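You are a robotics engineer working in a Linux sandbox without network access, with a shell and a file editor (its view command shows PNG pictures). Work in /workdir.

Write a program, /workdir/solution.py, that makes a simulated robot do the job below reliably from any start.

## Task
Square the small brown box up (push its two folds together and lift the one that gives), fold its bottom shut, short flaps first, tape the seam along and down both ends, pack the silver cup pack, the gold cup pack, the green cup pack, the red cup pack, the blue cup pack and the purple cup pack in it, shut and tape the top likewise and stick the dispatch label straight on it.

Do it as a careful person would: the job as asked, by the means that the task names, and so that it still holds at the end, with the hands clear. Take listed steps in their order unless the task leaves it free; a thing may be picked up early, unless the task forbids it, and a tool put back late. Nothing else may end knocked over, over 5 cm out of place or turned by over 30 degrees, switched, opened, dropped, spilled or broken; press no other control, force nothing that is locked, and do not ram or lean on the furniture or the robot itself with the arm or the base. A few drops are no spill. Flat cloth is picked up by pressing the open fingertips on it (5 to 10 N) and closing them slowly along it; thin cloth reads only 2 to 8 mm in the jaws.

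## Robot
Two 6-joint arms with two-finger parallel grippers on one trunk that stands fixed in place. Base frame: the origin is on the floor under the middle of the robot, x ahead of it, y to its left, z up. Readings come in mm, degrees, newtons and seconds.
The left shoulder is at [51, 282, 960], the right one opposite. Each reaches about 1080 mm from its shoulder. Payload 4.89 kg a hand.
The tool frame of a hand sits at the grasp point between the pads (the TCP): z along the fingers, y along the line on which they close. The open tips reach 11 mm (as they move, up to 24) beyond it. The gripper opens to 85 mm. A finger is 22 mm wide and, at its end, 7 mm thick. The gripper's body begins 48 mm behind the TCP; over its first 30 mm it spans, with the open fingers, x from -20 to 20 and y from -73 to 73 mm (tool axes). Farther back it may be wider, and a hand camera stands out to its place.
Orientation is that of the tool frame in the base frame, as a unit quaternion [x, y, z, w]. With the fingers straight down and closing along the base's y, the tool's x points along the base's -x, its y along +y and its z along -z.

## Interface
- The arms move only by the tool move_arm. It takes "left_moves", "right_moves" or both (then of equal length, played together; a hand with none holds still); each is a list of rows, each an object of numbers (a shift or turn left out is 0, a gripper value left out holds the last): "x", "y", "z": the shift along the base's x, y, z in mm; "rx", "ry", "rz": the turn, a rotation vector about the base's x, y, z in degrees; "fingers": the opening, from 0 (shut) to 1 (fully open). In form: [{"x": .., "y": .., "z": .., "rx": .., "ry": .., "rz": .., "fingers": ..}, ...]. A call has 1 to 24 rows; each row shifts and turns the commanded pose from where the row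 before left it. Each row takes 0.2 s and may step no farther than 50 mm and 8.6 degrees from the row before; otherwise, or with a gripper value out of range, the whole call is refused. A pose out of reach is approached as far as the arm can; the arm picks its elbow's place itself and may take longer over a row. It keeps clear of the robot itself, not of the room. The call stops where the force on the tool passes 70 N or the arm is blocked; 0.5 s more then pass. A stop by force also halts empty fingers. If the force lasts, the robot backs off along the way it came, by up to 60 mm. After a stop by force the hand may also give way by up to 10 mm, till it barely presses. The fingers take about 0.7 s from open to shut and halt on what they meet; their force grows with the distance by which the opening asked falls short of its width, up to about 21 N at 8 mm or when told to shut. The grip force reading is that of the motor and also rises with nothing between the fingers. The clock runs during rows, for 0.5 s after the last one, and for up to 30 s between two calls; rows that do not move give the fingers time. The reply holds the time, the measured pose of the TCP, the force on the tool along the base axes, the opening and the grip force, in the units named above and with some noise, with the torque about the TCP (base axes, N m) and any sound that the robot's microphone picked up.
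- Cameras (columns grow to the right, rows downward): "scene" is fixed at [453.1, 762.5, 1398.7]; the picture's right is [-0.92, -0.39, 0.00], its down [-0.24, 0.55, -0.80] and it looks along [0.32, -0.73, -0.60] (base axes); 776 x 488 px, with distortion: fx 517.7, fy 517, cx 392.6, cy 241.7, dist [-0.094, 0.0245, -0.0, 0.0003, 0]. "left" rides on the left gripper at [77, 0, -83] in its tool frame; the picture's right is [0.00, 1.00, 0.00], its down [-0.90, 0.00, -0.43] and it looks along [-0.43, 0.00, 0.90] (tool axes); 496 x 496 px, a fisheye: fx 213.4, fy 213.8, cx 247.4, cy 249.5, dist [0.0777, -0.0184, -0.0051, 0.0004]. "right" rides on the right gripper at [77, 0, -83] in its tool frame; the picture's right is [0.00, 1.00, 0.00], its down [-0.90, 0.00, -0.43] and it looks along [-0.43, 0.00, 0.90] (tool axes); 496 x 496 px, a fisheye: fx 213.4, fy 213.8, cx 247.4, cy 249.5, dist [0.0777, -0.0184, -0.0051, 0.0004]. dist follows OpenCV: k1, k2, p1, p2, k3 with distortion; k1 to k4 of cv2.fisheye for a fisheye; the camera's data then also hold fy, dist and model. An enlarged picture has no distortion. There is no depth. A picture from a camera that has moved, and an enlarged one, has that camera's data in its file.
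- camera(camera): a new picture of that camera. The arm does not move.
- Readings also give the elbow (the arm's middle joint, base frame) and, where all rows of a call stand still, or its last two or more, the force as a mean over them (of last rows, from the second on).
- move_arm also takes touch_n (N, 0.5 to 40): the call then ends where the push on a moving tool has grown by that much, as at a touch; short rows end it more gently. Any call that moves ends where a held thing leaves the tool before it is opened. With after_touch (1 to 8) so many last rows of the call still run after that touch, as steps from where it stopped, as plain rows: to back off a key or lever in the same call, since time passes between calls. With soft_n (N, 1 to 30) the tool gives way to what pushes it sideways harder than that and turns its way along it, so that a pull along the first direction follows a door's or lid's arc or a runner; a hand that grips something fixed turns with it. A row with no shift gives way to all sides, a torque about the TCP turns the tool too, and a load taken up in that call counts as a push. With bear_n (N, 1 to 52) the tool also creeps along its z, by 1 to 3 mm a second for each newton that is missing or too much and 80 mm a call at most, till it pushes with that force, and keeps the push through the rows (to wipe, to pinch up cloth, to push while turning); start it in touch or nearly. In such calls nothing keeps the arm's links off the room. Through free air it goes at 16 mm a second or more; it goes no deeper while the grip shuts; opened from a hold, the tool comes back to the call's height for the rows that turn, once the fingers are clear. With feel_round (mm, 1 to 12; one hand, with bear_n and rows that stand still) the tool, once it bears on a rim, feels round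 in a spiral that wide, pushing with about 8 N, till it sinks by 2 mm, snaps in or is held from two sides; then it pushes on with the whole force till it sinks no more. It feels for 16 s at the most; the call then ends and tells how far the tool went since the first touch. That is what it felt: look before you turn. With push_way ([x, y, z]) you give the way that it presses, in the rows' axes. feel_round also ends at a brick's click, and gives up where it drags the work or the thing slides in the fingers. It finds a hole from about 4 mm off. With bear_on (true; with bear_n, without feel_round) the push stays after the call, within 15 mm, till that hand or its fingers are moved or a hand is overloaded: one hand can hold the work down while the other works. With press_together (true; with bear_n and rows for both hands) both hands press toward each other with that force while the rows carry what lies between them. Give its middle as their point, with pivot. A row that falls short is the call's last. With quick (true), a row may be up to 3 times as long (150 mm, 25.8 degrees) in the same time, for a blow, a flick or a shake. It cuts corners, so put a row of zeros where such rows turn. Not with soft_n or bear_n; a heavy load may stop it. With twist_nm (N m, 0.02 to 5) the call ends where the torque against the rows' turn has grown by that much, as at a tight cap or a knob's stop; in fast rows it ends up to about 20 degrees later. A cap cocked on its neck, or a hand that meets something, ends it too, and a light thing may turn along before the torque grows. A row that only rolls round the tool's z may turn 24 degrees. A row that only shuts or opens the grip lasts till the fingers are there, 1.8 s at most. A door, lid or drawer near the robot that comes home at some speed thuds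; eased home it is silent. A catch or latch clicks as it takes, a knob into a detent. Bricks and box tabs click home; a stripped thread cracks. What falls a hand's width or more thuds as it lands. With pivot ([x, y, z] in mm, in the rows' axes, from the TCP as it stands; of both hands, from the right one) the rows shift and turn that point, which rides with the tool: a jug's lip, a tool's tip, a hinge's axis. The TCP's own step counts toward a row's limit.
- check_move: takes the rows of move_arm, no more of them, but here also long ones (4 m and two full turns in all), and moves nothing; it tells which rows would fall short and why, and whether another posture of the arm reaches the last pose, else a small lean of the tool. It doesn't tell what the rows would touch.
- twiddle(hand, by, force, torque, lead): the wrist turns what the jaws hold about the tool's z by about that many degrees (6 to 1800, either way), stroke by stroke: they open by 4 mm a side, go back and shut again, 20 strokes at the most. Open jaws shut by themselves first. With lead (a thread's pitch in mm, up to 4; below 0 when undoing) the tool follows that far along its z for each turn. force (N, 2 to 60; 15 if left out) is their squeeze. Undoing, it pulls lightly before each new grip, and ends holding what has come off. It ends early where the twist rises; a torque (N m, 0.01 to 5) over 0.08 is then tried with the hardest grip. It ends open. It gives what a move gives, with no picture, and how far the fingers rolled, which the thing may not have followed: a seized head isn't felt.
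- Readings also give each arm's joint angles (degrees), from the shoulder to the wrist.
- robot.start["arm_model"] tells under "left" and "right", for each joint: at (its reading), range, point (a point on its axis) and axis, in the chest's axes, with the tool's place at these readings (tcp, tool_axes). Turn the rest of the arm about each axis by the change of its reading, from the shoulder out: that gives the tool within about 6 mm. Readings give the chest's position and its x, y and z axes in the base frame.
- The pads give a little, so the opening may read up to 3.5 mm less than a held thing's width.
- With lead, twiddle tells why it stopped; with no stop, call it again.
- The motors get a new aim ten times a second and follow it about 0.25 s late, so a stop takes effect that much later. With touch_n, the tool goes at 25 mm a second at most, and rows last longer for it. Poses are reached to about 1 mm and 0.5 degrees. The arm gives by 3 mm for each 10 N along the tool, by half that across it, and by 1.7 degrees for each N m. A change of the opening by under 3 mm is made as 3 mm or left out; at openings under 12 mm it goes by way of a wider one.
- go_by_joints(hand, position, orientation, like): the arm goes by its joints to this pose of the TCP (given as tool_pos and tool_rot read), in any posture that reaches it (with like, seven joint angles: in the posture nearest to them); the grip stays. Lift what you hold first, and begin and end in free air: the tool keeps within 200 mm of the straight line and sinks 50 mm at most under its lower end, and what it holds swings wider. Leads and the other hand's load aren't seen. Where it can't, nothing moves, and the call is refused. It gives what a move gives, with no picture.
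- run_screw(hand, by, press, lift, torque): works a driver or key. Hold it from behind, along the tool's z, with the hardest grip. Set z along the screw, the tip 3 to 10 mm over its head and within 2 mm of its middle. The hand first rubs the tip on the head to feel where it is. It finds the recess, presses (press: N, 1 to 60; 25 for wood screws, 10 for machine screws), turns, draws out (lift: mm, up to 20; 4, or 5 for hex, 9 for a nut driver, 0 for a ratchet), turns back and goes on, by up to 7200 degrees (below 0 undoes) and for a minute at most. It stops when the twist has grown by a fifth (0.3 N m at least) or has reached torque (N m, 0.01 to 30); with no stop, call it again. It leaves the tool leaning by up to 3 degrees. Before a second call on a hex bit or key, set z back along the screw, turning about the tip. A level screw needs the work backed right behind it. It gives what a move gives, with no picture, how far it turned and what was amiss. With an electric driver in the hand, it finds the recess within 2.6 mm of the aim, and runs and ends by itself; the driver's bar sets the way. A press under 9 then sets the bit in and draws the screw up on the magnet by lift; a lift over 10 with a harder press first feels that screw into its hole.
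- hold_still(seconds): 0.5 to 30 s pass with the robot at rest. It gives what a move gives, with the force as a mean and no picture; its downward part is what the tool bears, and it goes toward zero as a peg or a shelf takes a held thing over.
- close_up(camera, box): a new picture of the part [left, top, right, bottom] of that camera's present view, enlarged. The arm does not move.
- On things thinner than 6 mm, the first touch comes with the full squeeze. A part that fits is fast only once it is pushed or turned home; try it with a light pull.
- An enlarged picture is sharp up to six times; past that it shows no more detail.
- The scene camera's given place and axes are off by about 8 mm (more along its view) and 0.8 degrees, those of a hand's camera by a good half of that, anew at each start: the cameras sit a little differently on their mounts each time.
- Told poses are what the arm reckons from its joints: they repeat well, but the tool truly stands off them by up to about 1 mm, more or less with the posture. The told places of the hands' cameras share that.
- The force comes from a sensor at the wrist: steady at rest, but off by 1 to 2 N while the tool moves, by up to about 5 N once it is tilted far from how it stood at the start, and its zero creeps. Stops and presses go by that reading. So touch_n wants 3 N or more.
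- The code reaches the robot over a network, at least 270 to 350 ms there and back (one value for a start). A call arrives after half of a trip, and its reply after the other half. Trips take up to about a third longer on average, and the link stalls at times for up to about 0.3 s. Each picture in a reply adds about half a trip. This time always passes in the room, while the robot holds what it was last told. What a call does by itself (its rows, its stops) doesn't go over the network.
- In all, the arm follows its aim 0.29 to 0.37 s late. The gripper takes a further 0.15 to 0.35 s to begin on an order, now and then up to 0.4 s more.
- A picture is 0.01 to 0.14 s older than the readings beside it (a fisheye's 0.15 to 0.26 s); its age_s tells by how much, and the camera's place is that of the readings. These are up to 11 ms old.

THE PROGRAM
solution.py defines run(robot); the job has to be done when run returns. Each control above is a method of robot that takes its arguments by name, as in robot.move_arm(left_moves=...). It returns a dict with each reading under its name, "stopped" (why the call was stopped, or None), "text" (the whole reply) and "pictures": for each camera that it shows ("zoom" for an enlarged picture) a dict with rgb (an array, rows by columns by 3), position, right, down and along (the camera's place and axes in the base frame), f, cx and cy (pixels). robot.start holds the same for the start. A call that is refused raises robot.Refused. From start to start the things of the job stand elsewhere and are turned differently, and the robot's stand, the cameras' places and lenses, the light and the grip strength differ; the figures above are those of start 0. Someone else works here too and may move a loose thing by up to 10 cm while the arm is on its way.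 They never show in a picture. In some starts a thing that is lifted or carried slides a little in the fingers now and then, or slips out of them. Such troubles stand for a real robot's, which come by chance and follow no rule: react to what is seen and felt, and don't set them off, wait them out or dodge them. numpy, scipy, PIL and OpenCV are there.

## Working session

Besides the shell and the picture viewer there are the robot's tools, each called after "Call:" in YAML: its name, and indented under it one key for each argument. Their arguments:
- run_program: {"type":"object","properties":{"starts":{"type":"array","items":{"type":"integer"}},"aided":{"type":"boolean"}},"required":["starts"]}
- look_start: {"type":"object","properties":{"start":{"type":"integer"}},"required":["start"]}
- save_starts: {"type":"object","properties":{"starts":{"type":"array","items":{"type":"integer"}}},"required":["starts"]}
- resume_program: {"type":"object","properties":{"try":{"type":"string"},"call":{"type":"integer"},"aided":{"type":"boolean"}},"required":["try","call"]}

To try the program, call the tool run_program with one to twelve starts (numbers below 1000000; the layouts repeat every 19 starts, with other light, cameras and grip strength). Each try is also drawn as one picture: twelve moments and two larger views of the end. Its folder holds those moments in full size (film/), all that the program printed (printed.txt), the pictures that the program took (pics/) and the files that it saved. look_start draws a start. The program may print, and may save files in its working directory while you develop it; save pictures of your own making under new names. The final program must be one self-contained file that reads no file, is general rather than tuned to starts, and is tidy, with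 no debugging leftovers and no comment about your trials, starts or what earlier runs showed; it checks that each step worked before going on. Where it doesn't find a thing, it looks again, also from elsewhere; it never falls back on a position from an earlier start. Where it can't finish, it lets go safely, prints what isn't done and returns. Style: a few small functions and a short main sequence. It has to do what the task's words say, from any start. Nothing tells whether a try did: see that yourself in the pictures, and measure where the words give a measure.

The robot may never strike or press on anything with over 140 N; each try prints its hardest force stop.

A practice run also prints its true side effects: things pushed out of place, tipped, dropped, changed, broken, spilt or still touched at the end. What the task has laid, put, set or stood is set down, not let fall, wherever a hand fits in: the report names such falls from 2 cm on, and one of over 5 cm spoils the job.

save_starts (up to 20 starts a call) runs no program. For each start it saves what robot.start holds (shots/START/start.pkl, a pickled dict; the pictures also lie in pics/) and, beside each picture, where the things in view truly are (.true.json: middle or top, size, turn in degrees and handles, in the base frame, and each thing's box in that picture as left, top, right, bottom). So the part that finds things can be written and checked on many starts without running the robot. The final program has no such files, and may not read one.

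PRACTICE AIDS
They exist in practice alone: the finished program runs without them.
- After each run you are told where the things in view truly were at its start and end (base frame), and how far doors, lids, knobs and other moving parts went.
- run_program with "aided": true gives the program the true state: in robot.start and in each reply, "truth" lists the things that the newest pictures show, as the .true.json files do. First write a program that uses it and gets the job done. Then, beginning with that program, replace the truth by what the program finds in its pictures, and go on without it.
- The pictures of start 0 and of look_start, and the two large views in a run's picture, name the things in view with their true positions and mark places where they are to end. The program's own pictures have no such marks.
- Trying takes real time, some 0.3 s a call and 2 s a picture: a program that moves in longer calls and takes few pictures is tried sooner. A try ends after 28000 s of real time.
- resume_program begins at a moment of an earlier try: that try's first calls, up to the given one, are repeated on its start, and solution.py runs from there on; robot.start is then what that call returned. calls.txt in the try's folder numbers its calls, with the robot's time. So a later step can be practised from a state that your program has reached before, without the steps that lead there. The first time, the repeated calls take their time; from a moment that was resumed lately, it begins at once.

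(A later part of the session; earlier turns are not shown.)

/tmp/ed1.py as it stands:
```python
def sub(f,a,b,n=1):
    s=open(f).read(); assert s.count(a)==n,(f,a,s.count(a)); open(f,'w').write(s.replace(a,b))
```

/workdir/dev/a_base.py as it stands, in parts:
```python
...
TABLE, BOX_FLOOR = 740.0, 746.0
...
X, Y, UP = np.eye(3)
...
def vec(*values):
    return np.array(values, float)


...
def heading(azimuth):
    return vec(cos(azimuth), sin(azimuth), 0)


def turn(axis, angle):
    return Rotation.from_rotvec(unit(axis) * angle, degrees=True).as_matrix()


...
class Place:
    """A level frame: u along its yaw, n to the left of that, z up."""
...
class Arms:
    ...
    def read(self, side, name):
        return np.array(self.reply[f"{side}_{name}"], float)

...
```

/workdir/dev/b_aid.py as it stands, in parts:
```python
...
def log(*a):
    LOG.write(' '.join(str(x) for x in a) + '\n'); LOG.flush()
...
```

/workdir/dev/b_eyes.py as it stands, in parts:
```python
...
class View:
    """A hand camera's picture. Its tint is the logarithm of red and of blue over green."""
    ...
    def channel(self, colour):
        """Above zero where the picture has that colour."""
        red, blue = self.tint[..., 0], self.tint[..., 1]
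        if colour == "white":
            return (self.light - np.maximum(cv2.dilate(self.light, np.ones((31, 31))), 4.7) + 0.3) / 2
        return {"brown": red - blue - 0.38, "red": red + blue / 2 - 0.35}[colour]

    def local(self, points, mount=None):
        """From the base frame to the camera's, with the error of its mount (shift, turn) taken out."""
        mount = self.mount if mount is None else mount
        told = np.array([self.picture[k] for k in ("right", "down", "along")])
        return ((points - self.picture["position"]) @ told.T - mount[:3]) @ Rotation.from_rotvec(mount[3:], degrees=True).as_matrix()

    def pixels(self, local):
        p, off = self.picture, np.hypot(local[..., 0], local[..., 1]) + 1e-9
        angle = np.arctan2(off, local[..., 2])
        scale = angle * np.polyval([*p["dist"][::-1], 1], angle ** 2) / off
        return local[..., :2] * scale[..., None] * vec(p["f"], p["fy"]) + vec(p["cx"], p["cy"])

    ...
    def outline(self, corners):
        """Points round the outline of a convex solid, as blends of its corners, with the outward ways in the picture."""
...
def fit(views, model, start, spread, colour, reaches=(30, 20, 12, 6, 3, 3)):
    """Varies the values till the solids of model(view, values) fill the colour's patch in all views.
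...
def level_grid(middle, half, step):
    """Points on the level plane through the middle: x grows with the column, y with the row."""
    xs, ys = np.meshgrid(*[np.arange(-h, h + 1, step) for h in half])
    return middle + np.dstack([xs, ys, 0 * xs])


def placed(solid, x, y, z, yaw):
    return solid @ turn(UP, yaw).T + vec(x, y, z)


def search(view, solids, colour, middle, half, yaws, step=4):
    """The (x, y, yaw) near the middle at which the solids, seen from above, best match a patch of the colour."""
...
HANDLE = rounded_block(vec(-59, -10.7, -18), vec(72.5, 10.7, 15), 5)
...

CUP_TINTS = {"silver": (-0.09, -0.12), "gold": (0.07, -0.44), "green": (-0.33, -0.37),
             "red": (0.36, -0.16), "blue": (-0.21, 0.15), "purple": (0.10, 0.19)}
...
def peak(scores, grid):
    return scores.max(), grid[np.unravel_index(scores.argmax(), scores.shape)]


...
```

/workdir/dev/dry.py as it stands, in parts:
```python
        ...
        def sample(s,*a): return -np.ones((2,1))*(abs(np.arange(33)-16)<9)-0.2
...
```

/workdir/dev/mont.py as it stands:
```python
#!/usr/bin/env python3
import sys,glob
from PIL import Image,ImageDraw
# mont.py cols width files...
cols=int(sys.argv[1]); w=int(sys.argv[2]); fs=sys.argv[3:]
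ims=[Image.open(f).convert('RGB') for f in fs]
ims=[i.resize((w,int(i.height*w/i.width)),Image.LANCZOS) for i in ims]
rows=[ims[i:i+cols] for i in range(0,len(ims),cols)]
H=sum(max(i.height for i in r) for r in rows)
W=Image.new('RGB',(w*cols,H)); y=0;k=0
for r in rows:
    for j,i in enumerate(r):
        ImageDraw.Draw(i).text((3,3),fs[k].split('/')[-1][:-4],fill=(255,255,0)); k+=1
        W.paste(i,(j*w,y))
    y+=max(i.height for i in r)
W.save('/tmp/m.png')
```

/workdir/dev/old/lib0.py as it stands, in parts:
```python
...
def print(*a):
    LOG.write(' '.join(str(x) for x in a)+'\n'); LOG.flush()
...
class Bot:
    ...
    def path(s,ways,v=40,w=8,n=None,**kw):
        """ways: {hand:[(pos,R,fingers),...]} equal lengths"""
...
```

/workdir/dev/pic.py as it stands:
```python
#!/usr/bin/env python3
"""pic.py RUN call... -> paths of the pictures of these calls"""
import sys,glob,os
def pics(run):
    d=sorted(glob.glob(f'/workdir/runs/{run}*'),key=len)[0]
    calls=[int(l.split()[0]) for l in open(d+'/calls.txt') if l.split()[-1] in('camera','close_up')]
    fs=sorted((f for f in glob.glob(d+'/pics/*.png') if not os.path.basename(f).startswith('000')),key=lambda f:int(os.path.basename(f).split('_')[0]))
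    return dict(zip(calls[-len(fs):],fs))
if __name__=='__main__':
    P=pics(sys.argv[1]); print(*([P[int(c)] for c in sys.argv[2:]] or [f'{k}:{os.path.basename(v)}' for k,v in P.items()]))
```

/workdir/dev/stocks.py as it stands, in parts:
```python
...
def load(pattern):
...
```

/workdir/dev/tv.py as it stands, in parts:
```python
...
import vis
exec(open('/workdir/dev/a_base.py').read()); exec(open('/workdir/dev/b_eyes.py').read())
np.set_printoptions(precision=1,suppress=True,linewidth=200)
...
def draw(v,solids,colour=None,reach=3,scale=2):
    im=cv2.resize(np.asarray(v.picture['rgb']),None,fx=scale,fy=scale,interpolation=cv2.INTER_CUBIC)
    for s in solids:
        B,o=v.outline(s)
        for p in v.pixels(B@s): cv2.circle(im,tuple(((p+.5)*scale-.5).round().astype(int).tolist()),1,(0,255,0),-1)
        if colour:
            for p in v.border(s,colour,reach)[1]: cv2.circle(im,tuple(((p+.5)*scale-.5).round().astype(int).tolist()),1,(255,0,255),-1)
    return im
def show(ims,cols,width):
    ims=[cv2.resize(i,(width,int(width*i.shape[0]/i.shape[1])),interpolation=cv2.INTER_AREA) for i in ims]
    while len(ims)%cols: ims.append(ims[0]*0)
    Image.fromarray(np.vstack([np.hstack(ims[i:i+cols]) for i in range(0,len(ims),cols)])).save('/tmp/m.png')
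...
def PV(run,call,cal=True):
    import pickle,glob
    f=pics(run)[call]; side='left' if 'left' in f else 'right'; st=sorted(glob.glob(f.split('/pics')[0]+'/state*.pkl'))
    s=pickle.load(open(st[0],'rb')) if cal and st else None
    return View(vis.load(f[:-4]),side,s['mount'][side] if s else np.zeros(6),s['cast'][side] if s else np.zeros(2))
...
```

```bash
cd /workdir/runs; cat > /tmp/t4.py <<'E'
import glob,re,sys
for f in sorted(glob.glob(f'/workdir/runs/{sys.argv[1]}_*/log.txt')):
    out=[]; F={}
    for l in open(f):
        m=re.match(r'roll \[\s*(\S+)\s+(\S+)\s+(\S+?)\s*\].*F\[(.*?)\]',l)
        if m:
            u,z,s=map(float,m.groups()[:3]); F[u if u in(-122,-100,120,150) else 0]=(float(m[4].split(',')[2]),z)
            if u==150: out.append('%.1f/%.1f(z%.0f)'%(F[-100][0]-F[-122][0],F[120][0]-F[150][0],F[120][1]))
        if m:=re.match(r'   seat \[\s*(\S+)\s+(\S+).*grip (\S+).*swing (\S+)',l):
            if 150 in F: out[-1]+='s'+m[4]; F={}
            g=m[3]
    print(f.split('/')[3][9:],g,*out[:6])
E
python3 /tmp/t4.py 079
```

```text
106 20.6 7.8/2.3(z8)s0.6 6.4/1.4(z9)s-4.1
119 43.5 7.3/3.1(z9)s2.0 6.4/3.4(z8)s2.6 8.8/2.9(z9)s2.4 7.3/2.7(z8)s1.5 7.7/2.6(z8)s3.3 4.3/1.1(z9)s-0.5
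127 25.3
129 39.5 6.4/3.1(z8)s0.8 5.9/0.9(z10)s2.7
130 36.3 7.7/3.8(z7)s-1.2
131 26.8 7.7/1.6(z8)s1.7 6.6/2.7(z9)s3.6 4.9/2.9(z8)s-3.5 7.2/3.1(z8)s2.2 5.3/1.7(z10)s3.7
132 33.2 6.6/5.3(z8)s2.2 7.0/2.5(z8)s3.3 8.2/3.8(z7)s3.4 5.6/3.7(z7)s-4.0 7.5/1.9(z10)s1.5 9.3/4.3(z7)s4.8
133 29.9 5.9/2.9(z8)s2.3 6.9/3.6(z8)s1.4 7.8/4.1(z7)s2.1 6.7/0.8(z11)s-0.2
134 23.5 5.5/2.8(z9)s-0.6 7.0/3.5(z9)s2.3
135 44.7 7.1/4.6(z8)s2.9 7.7/4.0(z8)s3.5 6.7/3.3(z7)s0.4 7.7/5.5(z8)s3.5
136 39.3 6.6/2.6(z7)s3.3 7.4/2.1(z9)s4.1 7.0/1.6(z10)s3.9 7.5/1.9(z10)s4.2 8.6/2.1(z9)s3.8 7.7/3.8(z9)s4.3
137 31.1 7.8/2.9(z8)s2.0 7.9/3.5(z9)s0.6
```

```bash
cd /workdir/runs; f=079_start127/log.txt; a=$(grep -n "STEP 3" $f | cut -d: -f1); sed -n "$a,+40p" $f | cut -c1-190; cd /workdir/dev; python3 - <<'E'
from pic import pics
P=pics('079_start127'); print([c for c in P if c>125])
E
```

```text
== STEP 3 tape the bottom #123 t=278
   locate red [757.  547.4 -23. ] 1.0
   locate red [757. 548. -23.] 1.0
     T#129 red tape gun [850.0, 527.0, 769.0] -23.0 0 [[757.0, 548.0, 769.0]]
   seat [ 0.3 -0.  -0.2  0.2 -0.1] 0.88 grip 25.3 true h[0.9 0.1 0.3] c[ 0.2 -0.8  0.2] swing -0.1
tipped #134 t=299 | l e[-0.1 -0.   1.3] F[-1.4,-2.7,-0.8] w22.0
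   ! #135 move_arm 302.0 stopped in row 9 (left hand): the held thing left the tool; the commanded pose is now the 
   SLIP
laid False #136 t=303 | l e[-0.2 -0.1  0.1] F[0.5,-1.0,-1.9] w0.0
   locate red [520. 380. -70.] 0.0
   locate red [903.  531.   -6.3] 0.27
   locate red [925.2 541.2  23.5] 0.28
   locate red [689.3 822.7  -1.1] 0.39
   locate red [697.8 810.5   5.1] 0.52
   locate red [690.7 819.5 -11.7] 0.37
TROUBLE the tape gun is not to be seen
     T#157 bbf=90 bw=88 fbf=90 lbf=94 lw=92 rbf=93 rw=92 | in [705.0, 148.0, 926.0] -143.0 | front [649.0, 221.0, 881.0] -143.0 90
[126, 129, 133, 141, 144, 147, 150, 153, 156, 157]
```

```bash
cd /workdir/dev; cat pic.py | head -12; python3 pic.py 079_start127 141 144 147 150 153 156 | tail -2
```

```text
#!/usr/bin/env python3
"""pic.py RUN call... -> paths of the pictures of these calls"""
import sys,glob,os
def pics(run):
    d=sorted(glob.glob(f'/workdir/runs/{run}*'),key=len)[0]
    calls=[int(l.split()[0]) for l in open(d+'/calls.txt') if l.split()[-1] in('camera','close_up')]
    fs=sorted((f for f in glob.glob(d+'/pics/*.png') if not os.path.basename(f).startswith('000')),key=lambda f:int(os.path.basename(f).split('_')[0]))
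    return dict(zip(calls[-len(fs):],fs))
if __name__=='__main__':
    P=pics(sys.argv[1]); print(*([P[int(c)] for c in sys.argv[2:]] or [f'{k}:{os.path.basename(v)}' for k,v in P.items()]))
/workdir/runs/079_start127/pics/175_left.png /workdir/runs/079_start127/pics/178_left.png /workdir/runs/079_start127/pics/182_left.png /workdir/runs/079_start127/pics/185_left.png /workdir/runs/079_start127/pics/188_left.png /workdir/runs/079_start127/pics/191_left.png
```

View /tmp/m.png

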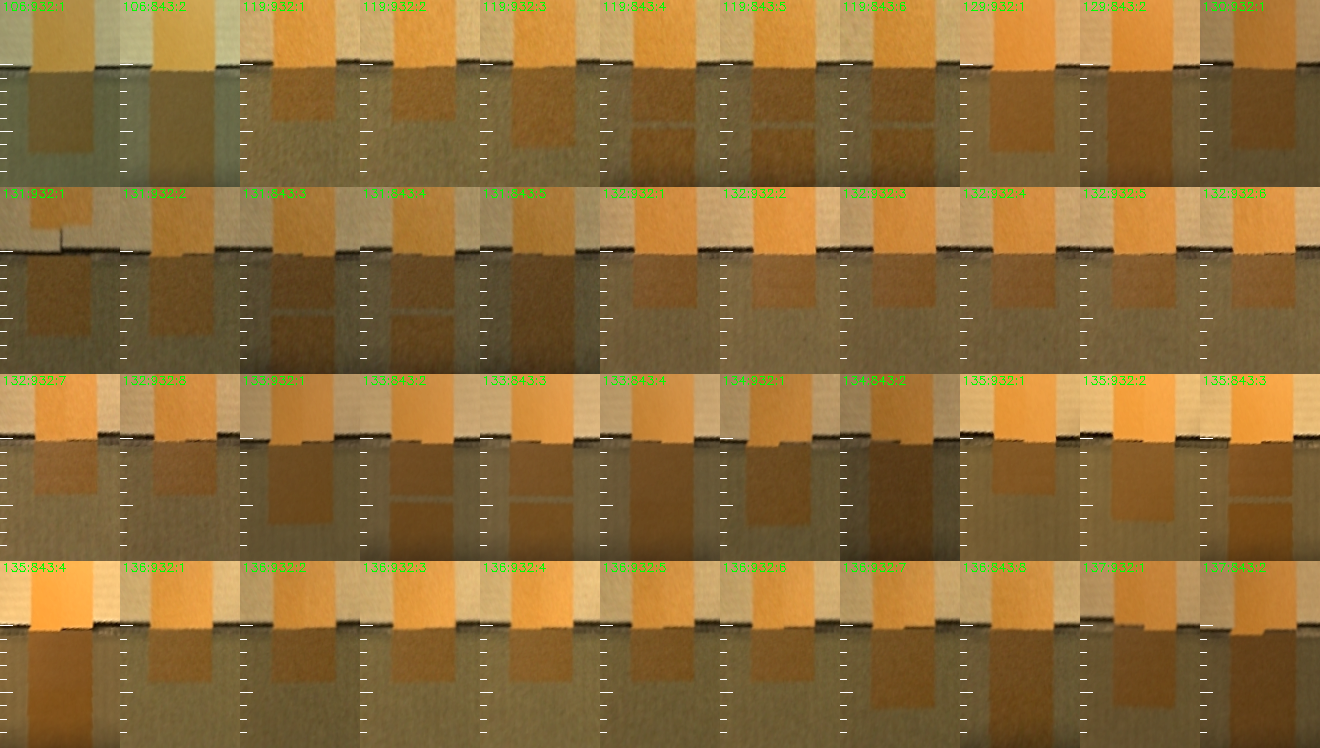

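```bash
cd /workdir/dev; python3 mont.py 3 400 $(python3 pic.py 079_start127 141 144 147 150 153 156)
```

```text
(no output)
```

View /tmp/m.png

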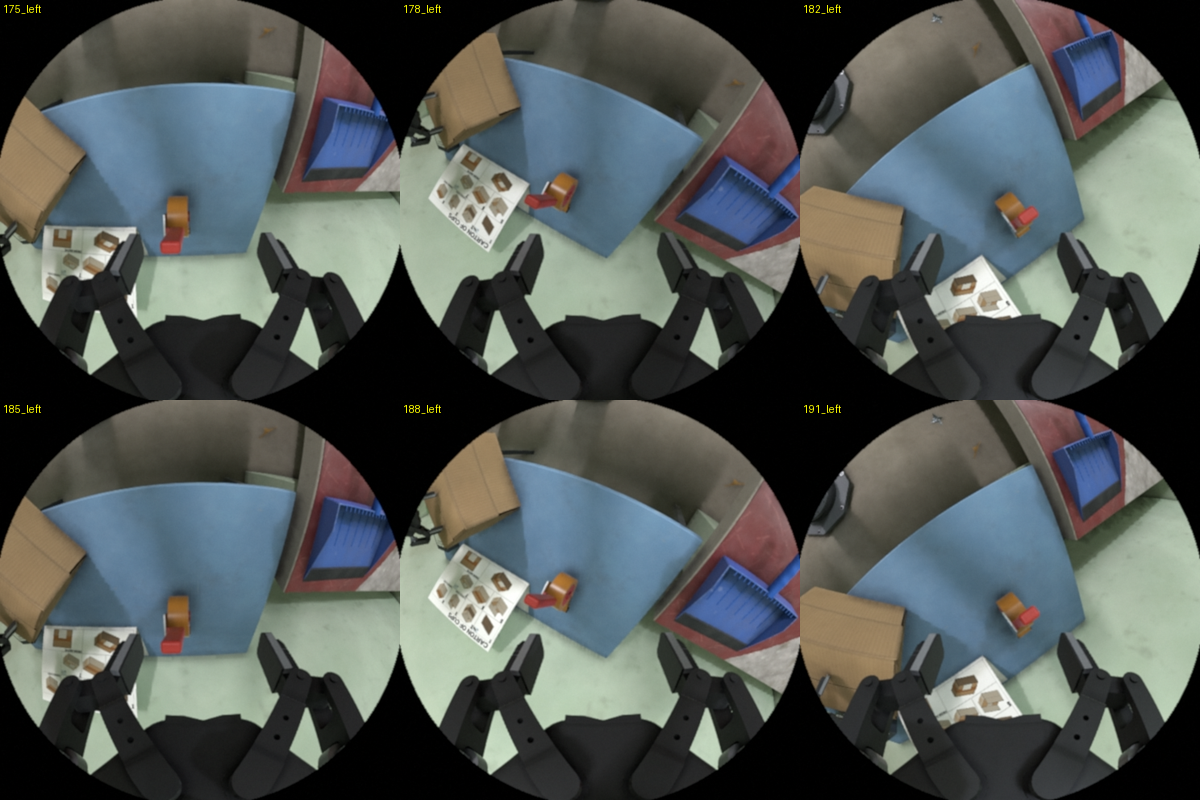

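```bash
cd /workdir/dev; ls /workdir/runs/079_start127/film | head -20; python3 - <<'E'
from PIL import Image
import glob
from pic import pics
P=pics('079_start127')
ims=[Image.open(P[c]).crop(b).resize((400,400),Image.LANCZOS) for c,b in((141,(160,210,290,340)),(144,(130,170,260,300)),(147,(200,200,330,330)))]
im=Image.new('RGB',(1200,900))
for i,x in enumerate(ims): im.paste(x,(400*i,0))
f=sorted(glob.glob('/workdir/runs/079_start127/film/*'))
print(f[-3:]); x=Image.open(f[-1]); print(x.size); im.paste(x.resize((int(500*x.size[0]/x.size[1]),500)),(0,400)); im.save('/tmp/m.png')
E
grep -l "laid False" /workdir/runs/*/log.txt
```

```text
00_0s.png
01_16s.png
02_42s.png
03_62s.png
04_84s.png
05_109s.png
06_135s.png
07_170s.png
08_205s.png
09_243s.png
10_302s.png
11_343s.png
['/workdir/runs/079_start127/film/09_243s.png', '/workdir/runs/079_start127/film/10_302s.png', '/workdir/runs/079_start127/film/11_343s.png']
(640, 400)
/workdir/runs/078_start119/log.txt
/workdir/runs/079_start119/log.txt
/workdir/runs/079_start127/log.txt
```

View /tmp/m.png

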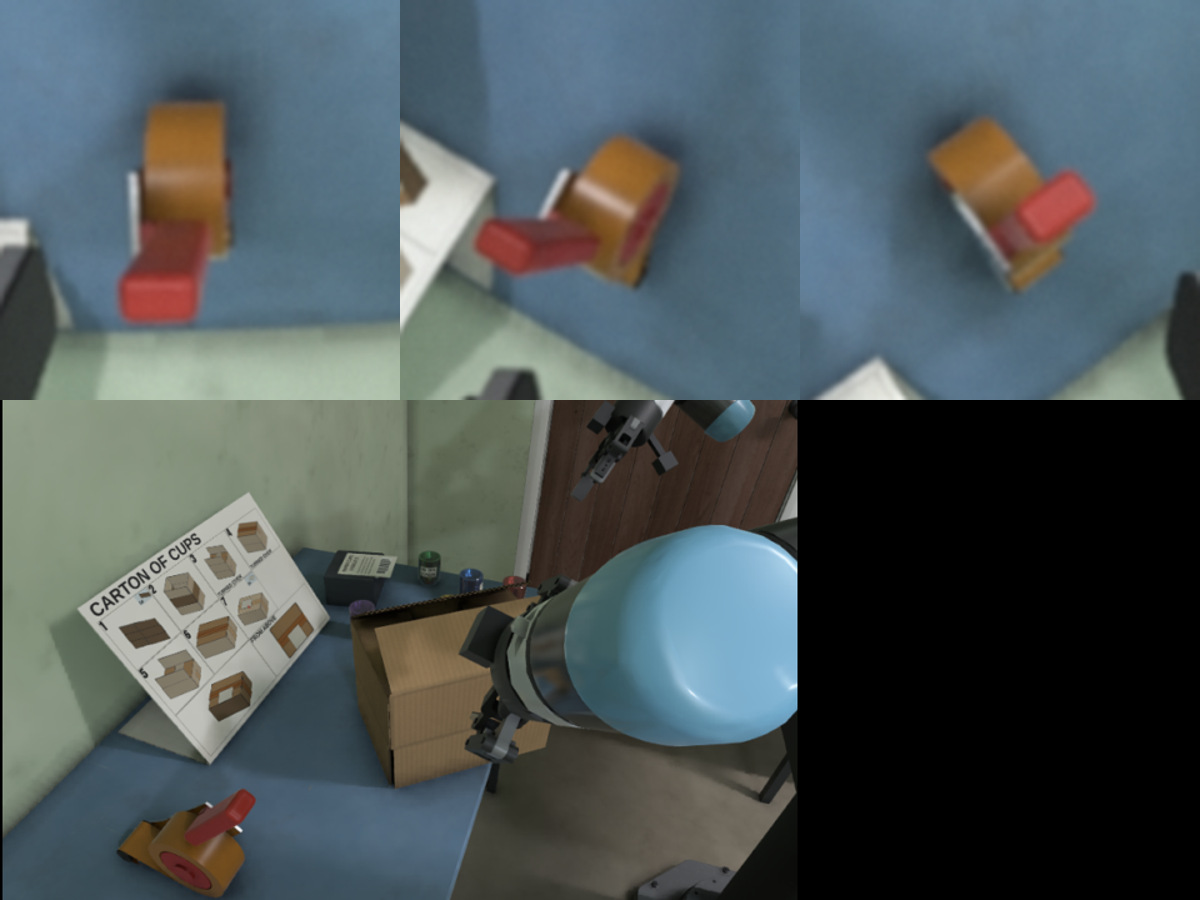

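```bash
cd /workdir/runs; f=079_start130/log.txt; a=$(grep -n "STEP 5" $f | cut -d: -f1); sed -n "$a,\$p" $f | grep -v "^   cup \|^   box\|bbf=\|low way\|^   way\|^   close\|fbf=" | awk '/T#/{ split($0,a,"T#"); s=a[2]; sub(/ cup pack/,"",s); gsub(/\.0/,"",s); sub(/^[0-9]+ /,"",s); t=t " " s; next} {if (t!="") {if (t!=last) print "      T" t; last=t}; t=""; print}' | sed 's/| r e.*F/F/' | cut -c1-230 | tail -n +18
```

```text
   ! #337 move_arm 716.9 stopped in row 13 (right hand): the force on the tool changed by as much as was asked; the
set -2 #337 t=717 F[-0.1,-0.7,0.7] w47.1
   stands 0.96 [  0.8  -0.9 -52.2] t0
   slot [-83.  -0. -43.] 360
cup gripped, force 4.7 #352 t=743 F[0.2,0.5,3.6] w47.7
   ! #356 move_arm 755.9 stopped in row 13 (right hand): the force on the tool changed by as much as was asked; the
set 2 #356 t=756 F[0.8,-0.7,1.7] w47.1
   stands 0.96 [  1.    0.7 -48.4] t1
   slot [-55.  51. -43.] 270
cup gripped, force 3.4 #371 t=781 F[0.1,-0.5,1.9] w47.1
   ! #373 move_arm 785.9 stopped in row 11 (right hand): the held thing left the tool; the commanded pose is now th
      T btf=1 bw=90 ftf=0 lbf=90 ltf=0 lw=90 rtf=0 | in None None | front [710, 223, 792] 0 90
   stock ['silver', 'gold', 'green', 'red'] ['purple']
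      T blue [761, -46, 774] -177 0 purple [830, -206, 774] -13 0
   stray [765. -40. 774.] 0.68 -> [761. -45. 774.] 0 False 0.81
      T silver [695, 132, 778] -177 1 gold [722, 184, 778] -109 0 green [723, 81, 778] -130 0 red [628, 133, 782] 20 1 blue [761, -46, 774] -177 0 purple [830, -206, 774] -13 0
   stray way (225, 0, 0, 52.0) 15.0
   slot [-55.  51. -43.] 270
cup gripped, force 4.4 #407 t=851 F[0.0,-0.4,2.0] w46.8
   ! #411 move_arm 864.2 stopped in row 13 (right hand): the force on the tool changed by as much as was asked; the
set 1 #411 t=864 F[0.3,-0.6,1.4] w46.8
   stands 0.96 [  1.   -0.7 -49. ] t0
      T btf=1 bw=90 ftf=0 lbf=90 ltf=0 lw=90 rtf=0 | in None None | front [710, 223, 792] 0 90
   stock ['silver', 'gold', 'green', 'red', 'purple'] []
      T blue [761, -46, 774] -177 0
   stray [765. -43. 774.] 0.68 -> [759. -44. 774.] 0 False 0.81
      T silver [695, 132, 778] -177 0 gold [724, 184, 778] -109 0 green [723, 81, 778] -130 0 red [629, 133, 781] 20 0 blue [761, -46, 774] -177 0 purple [656, 183, 781] -10 0
   stray way (225, 0, 0, 52.0) 15.0
   stray way (225, 0, 0, 52.0) 15.0
cup gripped, force 4.4 #442 t=929 F[0.0,-0.1,0.4] w47.7
   ! #445 move_arm 939.1 stopped in row 11 (right hand): the force on the tool changed by as much as was asked; the
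set -0 #445 t=939 F[0.6,-0.6,0.8] w47.7
cup gripped, force 3.6 #453 t=958 F[1.0,-0.1,2.5] w47.7
   ! #455 move_arm 965.6 stopped in row 15 (right hand): the force on the tool changed by as much as was asked; the
set -3 #455 t=966 F[1.7,-1.0,1.1] w47.1
      T btf=1 bw=90 ftf=0 lbf=90 ltf=0 lw=90 rtf=0 | in None None | front [710, 223, 792] 0 90
   stock ['silver', 'gold', 'green', 'red', 'purple'] []
      T blue [740, -181, 765] 170 90
   stray [ 740. -182.  766.] 0.7 -> [ 739. -181.  766.] 80 True 0.74
   stray way (80, 0, 0, 52.0) 15.0
   stray way (80, 0, 0, 52.0) 15.0
cup gripped, force 3.4 #483 t=1031 F[0.4,-0.1,2.2] w47.1
   ! #486 move_arm 1044.0 stopped in row 11 (right hand): the force on the tool changed by as much as was asked; the
set 1 #486 t=1044 F[0.3,-0.8,1.3] w47.1
cup gripped, force 4.1 #494 t=1063 F[0.8,0.5,1.7] w47.1
   ! #496 move_arm 1070.2 the right wrist leant on something, up to 6 N stopped in row 10 (right hand): the force on the tool changed by as much as was asked; the
set 0 #496 t=1070 F[1.3,-0.7,1.0] w46.8
      T btf=1 bw=90 ftf=0 lbf=90 ltf=0 lw=90 rtf=0 | in None None | front [705, 263, 792] 3 90
   stock [] ['blue']
      T blue [700, -102, 774] -44 0
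   stray [724.3 118.1 780. ] 0.98 -> [723.3 121.1 780. ] 0 False 0.96
      T silver [695, 172, 778] -174 0 gold [721, 225, 778] -106 0 green [726, 122, 778] -128 0 red [629, 168, 781] 23 0 blue [700, -102, 774] -44 0 purple [653, 220, 781] -7 0
   stray [619.3 166.1 772. ] 0.86 -> [626.3 163.1 780. ] 0 False 0.93
   stray [687.3 176.1 772. ] 0.85 -> [689.3 172.1 780. ] 0 False 0.92
   stray [650.3 221.1 772. ] 0.84 -> [649.3 223.1 780. ] 0 False 0.94
   stray [716.3 226.1 772. ] 0.84 -> [719.3 224.1 780. ] 0 False 0.95
   stray way (105, 15, 0, 52.0) 9.7
   stray way (330, 15, 0, 52.0) -12.3
   stray way (240, -5, 0, 52.0) -12.3
   stray way (300, 5, 0, 52.0) -10.6
   stray way (240, 5, 0, 52.0) -12.6
   stray way (105, 15, 0, 52.0) 9.7
cup gripped, force 3.6 #536 t=1152 F[0.8,0.1,0.8] w46.8
   ! #539 move_arm 1163.7 stopped in row 10 (right hand): the force on the tool changed by as much as was asked; the
set 3 #539 t=1164 F[-0.2,-0.5,-0.6] w46.8
      T btf=1 bw=90 ftf=0 lbf=90 ltf=0 lw=90 rtf=0 | in None None | front [705, 263, 792] 3 90
   stock [] ['green', 'blue']
      T green [762, -178, 774] -54 0 blue [700, -102, 774] -44 0
   stray [619.6 163.4 780. ] 0.96 -> [625.6 163.4 780. ] 0 False 0.92
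      T silver [695, 172, 778] -174 0 gold [721, 225, 778] -106 0 green [762, -178, 774] -54 0 red [629, 168, 781] 23 0 blue [700, -102, 774] -44 0 purple [653, 220, 781] -7 0
   stray [689.6 173.4 772. ] 0.86 -> [693.6 171.4 780. ] 0 False 0.97
   stray [645.6 217.4 772. ] 0.85 -> [651.6 223.4 780. ] 0 False 0.94
   stray [717.6 227.4 772. ] 0.77 -> [719.6 224.4 780. ] 0 False 0.95
   stray way (330, 20, 0, 52.0) -10.9
   stray way (240, 0, 0, 52.0) -9.9
   stray way (300, 5, 0, 52.0) -11.6
   stray way (240, 5, 0, 52.0) -13.1
   slot [ 12. -57. -43.] 90
cup gripped, force 4.9 #580 t=1239 F[0.1,-0.2,2.0] w46.8
   ! #584 move_arm 1251.5 stopped in row 13 (right hand): the force on the tool changed by as much as was asked; the
set -2 #584 t=1252 F[0.6,0.1,0.4] w45.9
   stands 0.23 [  8.5  28.5 -60.9] t88
      T btf=-1 bw=90 ftf=0 lbf=90 ltf=0 lw=90 rtf=0 | in None None | front [707, 255, 792] 4 90
   stock [] ['blue']
      T blue [700, -102, 774] -44 0
   stray [623.8 153.3 780. ] 0.96 -> [628.8 154.3 780. ] 0 False 0.95
      T silver [691, 178, 778] -164 0 gold [724, 217, 778] -105 0 green [733, 146, 770] -24 88 red [632, 158, 781] 24 0 blue [700, -102, 774] -44 0 purple [653, 212, 781] -7 0
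   stray [731.8 144.3 772. ] 0.89 -> [730.8 145.3 772. ] 70 True 0.94
   stray [644.8 211.3 772. ] 0.82 -> [650.8 215.3 780. ] 0 False 0.95
   stray [712.8 228.3 772. ] 0.78 -> [721.8 220.3 780. ] 0 False 0.92
   stray [ 832. -317.  766.] 0.54 -> [ 838. -312.  766.] 0 True 0.48
      T blue [700, -102, 774] -44 0
   stray [996.  13. 766.] 0.52 -> [987.  64. 774.] 0 False 0.57
      T silver [691, 178, 778] -164 0 gold [724, 217, 778] -105 0 green [733, 146, 770] -24 88 red [632, 158, 781] 24 0 blue [700, -102, 774] -44 0 purple [653, 212, 781] -7 0
   stray [1004.  -36.  766.] 0.49 -> [1007.   11.  766.] 20 True 0.48
      T blue [700, -102, 774] -44 0
   stray [977.  84. 774.] 0.49 -> [996.  83. 766.] 270 True 0.85
      T silver [691, 178, 778] -164 0 gold [724, 217, 778] -105 0 green [733, 146, 770] -24 88 red [632, 158, 781] 24 0 blue [700, -102, 774] -44 0 purple [653, 212, 781] -7 0
   stray way (180, 25, -8, 68.0) -144.4
   stray [ 771. -306.  766.] 0.46 -> [ 804. -323.  766.] 90 True 0.48
      T blue [700, -102, 774] -44 0
   stray way (330, 10, 0, 52.0) -12.2
   stray way (255, 15, 0, 52.0) -7.6
   stray way (300, 15, 0, 52.0) -12.8
   stray way (160, -10, 0, 68.0) -10.2
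TROUBLE the hand has no room at a fallen cup pack
```

```bash
cd /workdir/dev
cat > /tmp/t5.py <<'E'
import sys; sys.path.insert(0,'/workdir/dev')
from tv import *
import glob,re
LOOK=[vec(690,560,1040),vec(650,660,1080),vec(720,460,1080)]
for d in sorted(glob.glob('/workdir/runs/0[5-7]*_start*')):
    run=d.split('/')[-1]
    try: P=pics(run)
    except Exception: continue
    seq=[]
    for c,f in P.items():
        if 'left' not in f: continue
        pos=np.array(json.load(open(f[:-4]+'.json'))['position'])
        k=[i for i,l in enumerate(LOOK) if abs(np.linalg.norm(pos-l)-113)<3 and pos[2]>l[2]+30 and pos[1]>430]
        if k and k[0]>0 or k and seq: seq.append((c,k[0]))
        elif k: seq=[(c,0)] if not any(j for _,j in seq) else seq
    if any(j for _,j in seq): print(run,seq[:9])
E
./py /tmp/t5.py | cut -c1-200
```

```text
055_start92 [(24, 0), (126, 0), (390, 0), (403, 0), (406, 1), (409, 2)]
055_start93 [(24, 0), (126, 0), (514, 0), (527, 0), (530, 1), (533, 2)]
055_start97 [(24, 0), (126, 0), (394, 0), (407, 0), (410, 1), (413, 2)]
060_start109 [(24, 0), (126, 0), (151, 0), (207, 0), (404, 0), (407, 1), (410, 2)]
069_start106 [(24, 0), (126, 0), (141, 0), (144, 0), (147, 1), (150, 2)]
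078_start119 [(126, 0), (165, 0), (179, 0), (182, 1), (185, 2), (188, 0), (264, 0), (303, 0)]
079_start119 [(24, 0), (127, 0), (201, 0), (275, 0), (631, 0), (655, 0), (658, 1), (661, 2), (664, 0)]
079_start127 [(24, 0), (126, 0), (141, 0), (144, 1), (147, 2), (150, 0), (153, 1), (156, 2)]
```

```bash
cd /workdir/dev; cat > /tmp/t6.py <<'E'
import sys; sys.path.insert(0,'/workdir/dev')
from tv import *
C={'055_start92':(403,406,409),'055_start93':(527,530,533),'055_start97':(407,410,413),'060_start109':(404,407,410),'069_start106':(141,144,147),'078_start119':(179,182,185),'079_start119':(655,658,661),'079_start127':(141,144,147)}
ROLL=vec(130,27,0); ims=[]
def log(*a): pass
for run,calls in C.items():
    views=[PV(run,c) for c in calls]; out=[]; best=(0,)
    for pitch in (-21.6,50.6):
        G=turn(Y,pitch)@turn(X,-90); z=TABLE+55-(G@ROLL)[2]; S=HANDLE@G.T
        for k in range(3):
            vs=views[k:]+views[:k]
            rough=search(vs[0],[S],'red',vec(720,520,z),(200,220),np.arange(-80,81,5))
            q,sh=fit(vs,lambda v,q:[v.local(placed(S,q[0],q[1],z,q[2]))],rough,(50,50,20),'red',(30,20,12,6,3,3) if len(sys.argv)>1 else (12,6,3,3))
            out.append('%s %.2f'%(q.round().astype(int),sh))
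            if sh>best[0]: best=(sh,placed(S,q[0],q[1],z,q[2]))
        out.append('|')
    print(run[:3],run[9:],*out)
    for v in views[:1]+views[2:]: ims.append(draw(v,[v.local(best[1])] if best[0] else [])[100:700,200:800])
show(ims,6,220)
E
./py /tmp/t6.py; echo;  ./py /tmp/t6.py 1
```

```text
055 92 [602 413  26] 0.93 [602 413  26] 0.93 [602 413  26] 0.92 | [612 499  32] 0.09 [586 546  25] 0.04 [677 681  -1] 0.04 |
055 93 [569 310 -65] 0.01 [520 300 -65] 0.00 [672 746  74] 0.10 | [641 691  40] 0.08 [620 750   1] 0.09 [724 698  81] 0.13 |
055 97 [583 489  10] 0.65 [568 488   9] 0.60 [568 488   9] 0.59 | [656 736  20] 0.07 [583 571 -16] 0.07 [677 727  -3] 0.07 |
060 109 [897 587  23] 0.16 [896 613  -3] 0.16 [955 604  14] 0.21 | [800 578   7] 0.08 [807 570 -57] 0.07 [680 678  -1] 0.04 |
069 106 [776 554  -4] 0.94 [776 554  -4] 0.94 [776 554  -4] 0.94 | [643 551   2] 0.04 [647 550   4] 0.06 [676 598 -22] 0.09 |
078 119 [689 519  -2] 0.49 [689 519  -2] 0.49 [689 519  -2] 0.49 | [653 545 -16] 0.19 [646 593   2] 0.05 [679 511  -2] 0.18 |
079 119 [718 525 -20] 0.57 [719 529 -15] 0.50 [717 523 -16] 0.53 | [662 529 -11] 0.18 [684 589  -7] 0.05 [703 498  14] 0.08 |
079 127 [556 300 -65] 0.00 [922 550  -8] 0.15 [928 530  34] 0.14 | [776 524   0] 0.00 [808 529 -47] 0.07 [708 664   3] 0.06 |

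055 92 [602 413  26] 0.93 [602 413  26] 0.93 [602 413  26] 0.93 | [617 481   8] 0.06 [588 486   1] 0.07 [711 699  12] 0.10 |
055 93 [543 327 -62] 0.01 [520 300 -65] 0.00 [678 743  81] 0.12 | [624 713  45] 0.15 [610 734  20] 0.14 [724 698  82] 0.14 |
055 97 [583 489  10] 0.65 [583 489  10] 0.65 [583 489  10] 0.65 | [681 741  23] 0.08 [572 547 -27] 0.13 [713 740   2] 0.07 |
060 109 [902 590  19] 0.17 [901 615  -4] 0.17 [963 606 -11] 0.28 | [876 563  24] 0.87 [796 602 -31] 0.07 [694 680  -3] 0.04 |
069 106 [776 554  -4] 0.94 [776 554  -4] 0.94 [776 554  -4] 0.94 | [653 551   2] 0.08 [655 551   2] 0.08 [665 580 -30] 0.14 |
078 119 [689 519  -2] 0.49 [689 519  -2] 0.49 [689 519  -2] 0.49 | [653 545 -16] 0.19 [659 573 -32] 0.07 [677 491   2] 0.16 |
079 119 [717 523 -16] 0.54 [717 523 -16] 0.53 [717 523 -16] 0.53 | [662 529 -12] 0.18 [660 560 -28] 0.09 [692 495   3] 0.15 |
079 127 [556 300 -65] 0.00 [922 550  -8] 0.15 [925 529  19] 0.13 | [857 518  -1] 0.94 [857 517  -2] 0.95 [731 671   7] 0.12 |
```

View /tmp/m.png

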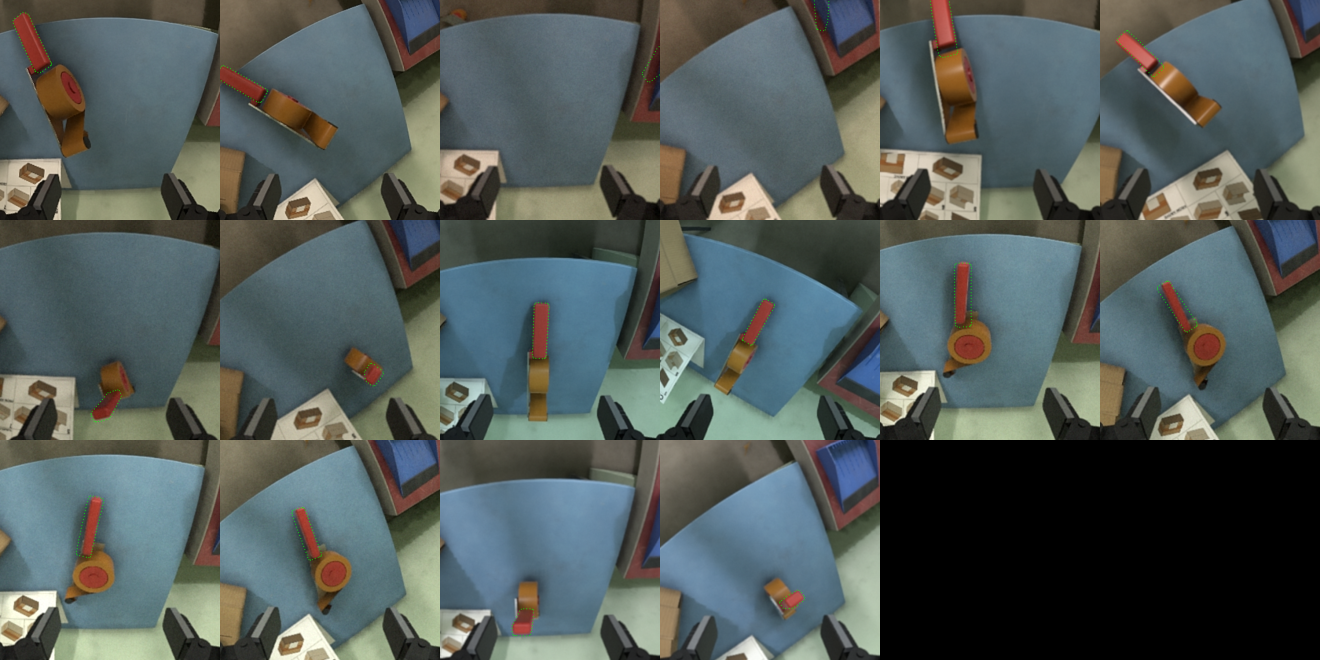

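```bash
cd /workdir/dev; cat > /tmp/t7.py <<'E'
import sys; sys.path.insert(0,'/workdir/dev')
from tv import *
def log(*a): pass
base=[PV('055_start93',c) for c in (527,530,533)]
ROLL=vec(130,27,0); RS=np.array([ROLL+55*heading(a)+z*UP for a in range(0,360,15) for z in(-24,24)])
HB=np.array([ROLL+37*heading(a)+z*UP for a in range(0,360,15) for z in(24,25)])
def render(v,G,q,z):
    im=np.asarray(v.picture['rgb']).copy(); parts=[(RS,(150,95,25)),(HB,(175,45,45)),(HANDLE,(185,50,50))]
    L=[v.local(placed(s@G.T,q[0],q[1],z,q[2])) for s,_ in parts]
    hubvis=np.linalg.norm(L[1].mean(0))<np.linalg.norm(L[0].mean(0))
    for i in (0,1,2) if hubvis else (0,2):
        B,_=v.outline(L[i]); cv2.fillPoly(im,[np.int32(v.pixels(B@L[i])*16)],parts[i][1],cv2.LINE_AA,4)
    return View({**v.picture,'rgb':im},'left',v.mount,np.zeros(2))
def one(seed):
    rs=np.random.RandomState(seed); pitch=50.6
    G=turn(Y,pitch)@turn(X,-90); z=TABLE+55-(G@ROLL)[2]; S=HANDLE@G.T
    q=vec(rs.uniform(680,890),rs.uniform(440,660),rs.uniform(-45,45))
    views=[render(v,G,q,z) for v in base]; res=[]
    for k in range(3):
        vs=views[k:]+views[:k]
        rough=search(vs[0],[S],'red',vec(720,520,z),(200,220),np.arange(-80,81,5))
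        p,sh=fit(vs,lambda v,q:[v.local(placed(S,q[0],q[1],z,q[2]))],rough,(50,50,20),'red',(30,20,12,6,3,3)); res.append(sh>.75)
    grid=level_grid(vec(740,520,z),(200,220),4)
    _,at=peak(cv2.blur(np.nan_to_num(np.min([v.sample(v.channel('red'),v.pixels(v.local(grid))) for v in views],0)),(5,5)),grid)
    p,sh=fit(views,lambda v,q:[v.local(placed(S,q[0],q[1],z,q[2]))],(*at[:2],0),(50,50,20),'red',(30,20,12,6,3,3))
    return [*res,any(res),sh>.75 and np.abs(p-q).max()<4]
from multiprocessing import Pool
R=np.array(Pool(2).map(one,range(30))); print(R.mean(0).round(2).tolist())
E
OMP_NUM_THREADS=1 ./py /tmp/t7.py
```

```text
[0.37, 0.2, 0.4, 0.7, 1.0]
```

```bash
cd /workdir/dev; cat > /tmp/e5.py <<'E'
exec(open('/tmp/ed1.py').read())
f='/workdir/dev/b_eyes.py'
sub(f,'''CUP_TINTS = {''','''def locate_handle(views, G):
    """The place of the tape gun's handle if the gun stands on its roll, with axes G but for its yaw; else None."""
    z, handle = TABLE + 55 - (G @ vec(130, 27, 0))[2], HANDLE @ G.T
    grid = level_grid(vec(740, 520, z), (200, 220), 4)
    red = np.min([v.sample(v.channel("red"), v.pixels(v.local(grid))) for v in views], 0)
    _, middle = peak(cv2.blur(np.nan_to_num(red), (5, 5)), grid)
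    for swing in (0, 35, -35):
        (x, y, yaw), share = fit(views, lambda v, q: [v.local(placed(handle, q[0], q[1], z, q[2]))],
                                 (*middle[:2], swing), (50, 50, 20), "red")
        log("   handle", vec(x, y, yaw), round(share, 2))  # dev
        if share > 0.7:
            return Place(x, y, z, yaw)


CUP_TINTS = {''')
E
python3 /tmp/e5.py; cat > /tmp/t8.py <<'E'
exec(open('/tmp/t7.py').read().split('def one')[0])
def one(a):
    seed,pitch=a; rs=np.random.RandomState(seed)
    G=turn(Y,pitch)@turn(X,-90); z=TABLE+55-(G@ROLL)[2]
    q=vec(rs.uniform(680,890) if pitch>0 else rs.uniform(590,800),rs.uniform(400,660),rs.uniform(-55,55))
    views=[render(v,G,q,z) for v in base]; p=locate_handle(views,G); o=locate_handle(views,turn(Y,29-pitch)@turn(X,-90))
    ok=bool(p) and np.abs(vec(*p.origin[:2],p.yaw)-q).max()<4
    if not ok: print(pitch,q,p and p.origin)
    return ok,bool(o)
from multiprocessing import Pool
for pitch in (-21.6,50.6): print(pitch,np.array(Pool(2).map(one,[(s,pitch) for s in range(24)])).mean(0).round(2).tolist())
C={'055_start92':(403,406,409),'055_start93':(527,530,533),'055_start97':(407,410,413),'060_start109':(404,407,410),'069_start106':(141,144,147),'078_start119':(179,182,185),'079_start119':(655,658,661),'079_start127':(141,144,147)}
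import tv
for run,calls in C.items():
    o=[]; tv.log=lambda *a:o.append(f'{a[1].round().astype(int)} {a[2]}')
    for pitch in (-21.6,50.6): o.append('OK' if locate_handle([PV(run,c) for c in calls],turn(Y,pitch)@turn(X,-90)) else 'no')
    print(run,*o)
E
OMP_NUM_THREADS=1 ./py /tmp/t8.py 2>&1 | grep -v "^   handle" | cut -c1-200
```

```text
-21.6 [1.0, 0.0]
50.6 [1.0, 0.0]
055_start92 [602 413  26] 0.93 OK [540 300   0] 0.0 [540 300  35] 0.0 [540 300 -35] 0.0 no
055_start93 [540 300   0] 0.0 [521 300  36] 0.03 [540 300 -35] 0.0 no [540 300   0] 0.0 [540 300  35] 0.0 [540 300 -35] 0.0 no
055_start97 [583 489   9] 0.65 [583 489  10] 0.65 [583 489   9] 0.65 no [540 300   0] 0.0 [540 300  35] 0.0 [540 300 -35] 0.0 no
060_start109 [540 300   0] 0.0 [540 300  35] 0.0 [540 300 -35] 0.0 no [877 563  24] 0.84 OK
069_start106 [776 554  -4] 0.94 OK [540 300   0] 0.0 [540 300  35] 0.0 [540 300 -35] 0.0 no
078_start119 [865 522  14] 0.22 [857 536  44] 0.2 [861 500 -31] 0.22 no [540 300   0] 0.0 [540 300  35] 0.0 [540 300 -35] 0.0 no
079_start119 [717 523 -16] 0.55 [717 523 -15] 0.54 [718 525 -20] 0.56 no [540 300   0] 0.0 [540 300  35] 0.0 [540 300 -35] 0.0 no
079_start127 [540 300   0] 0.0 [540 300  35] 0.0 [540 300 -35] 0.0 no [857 518  -1] 0.94 OK
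```

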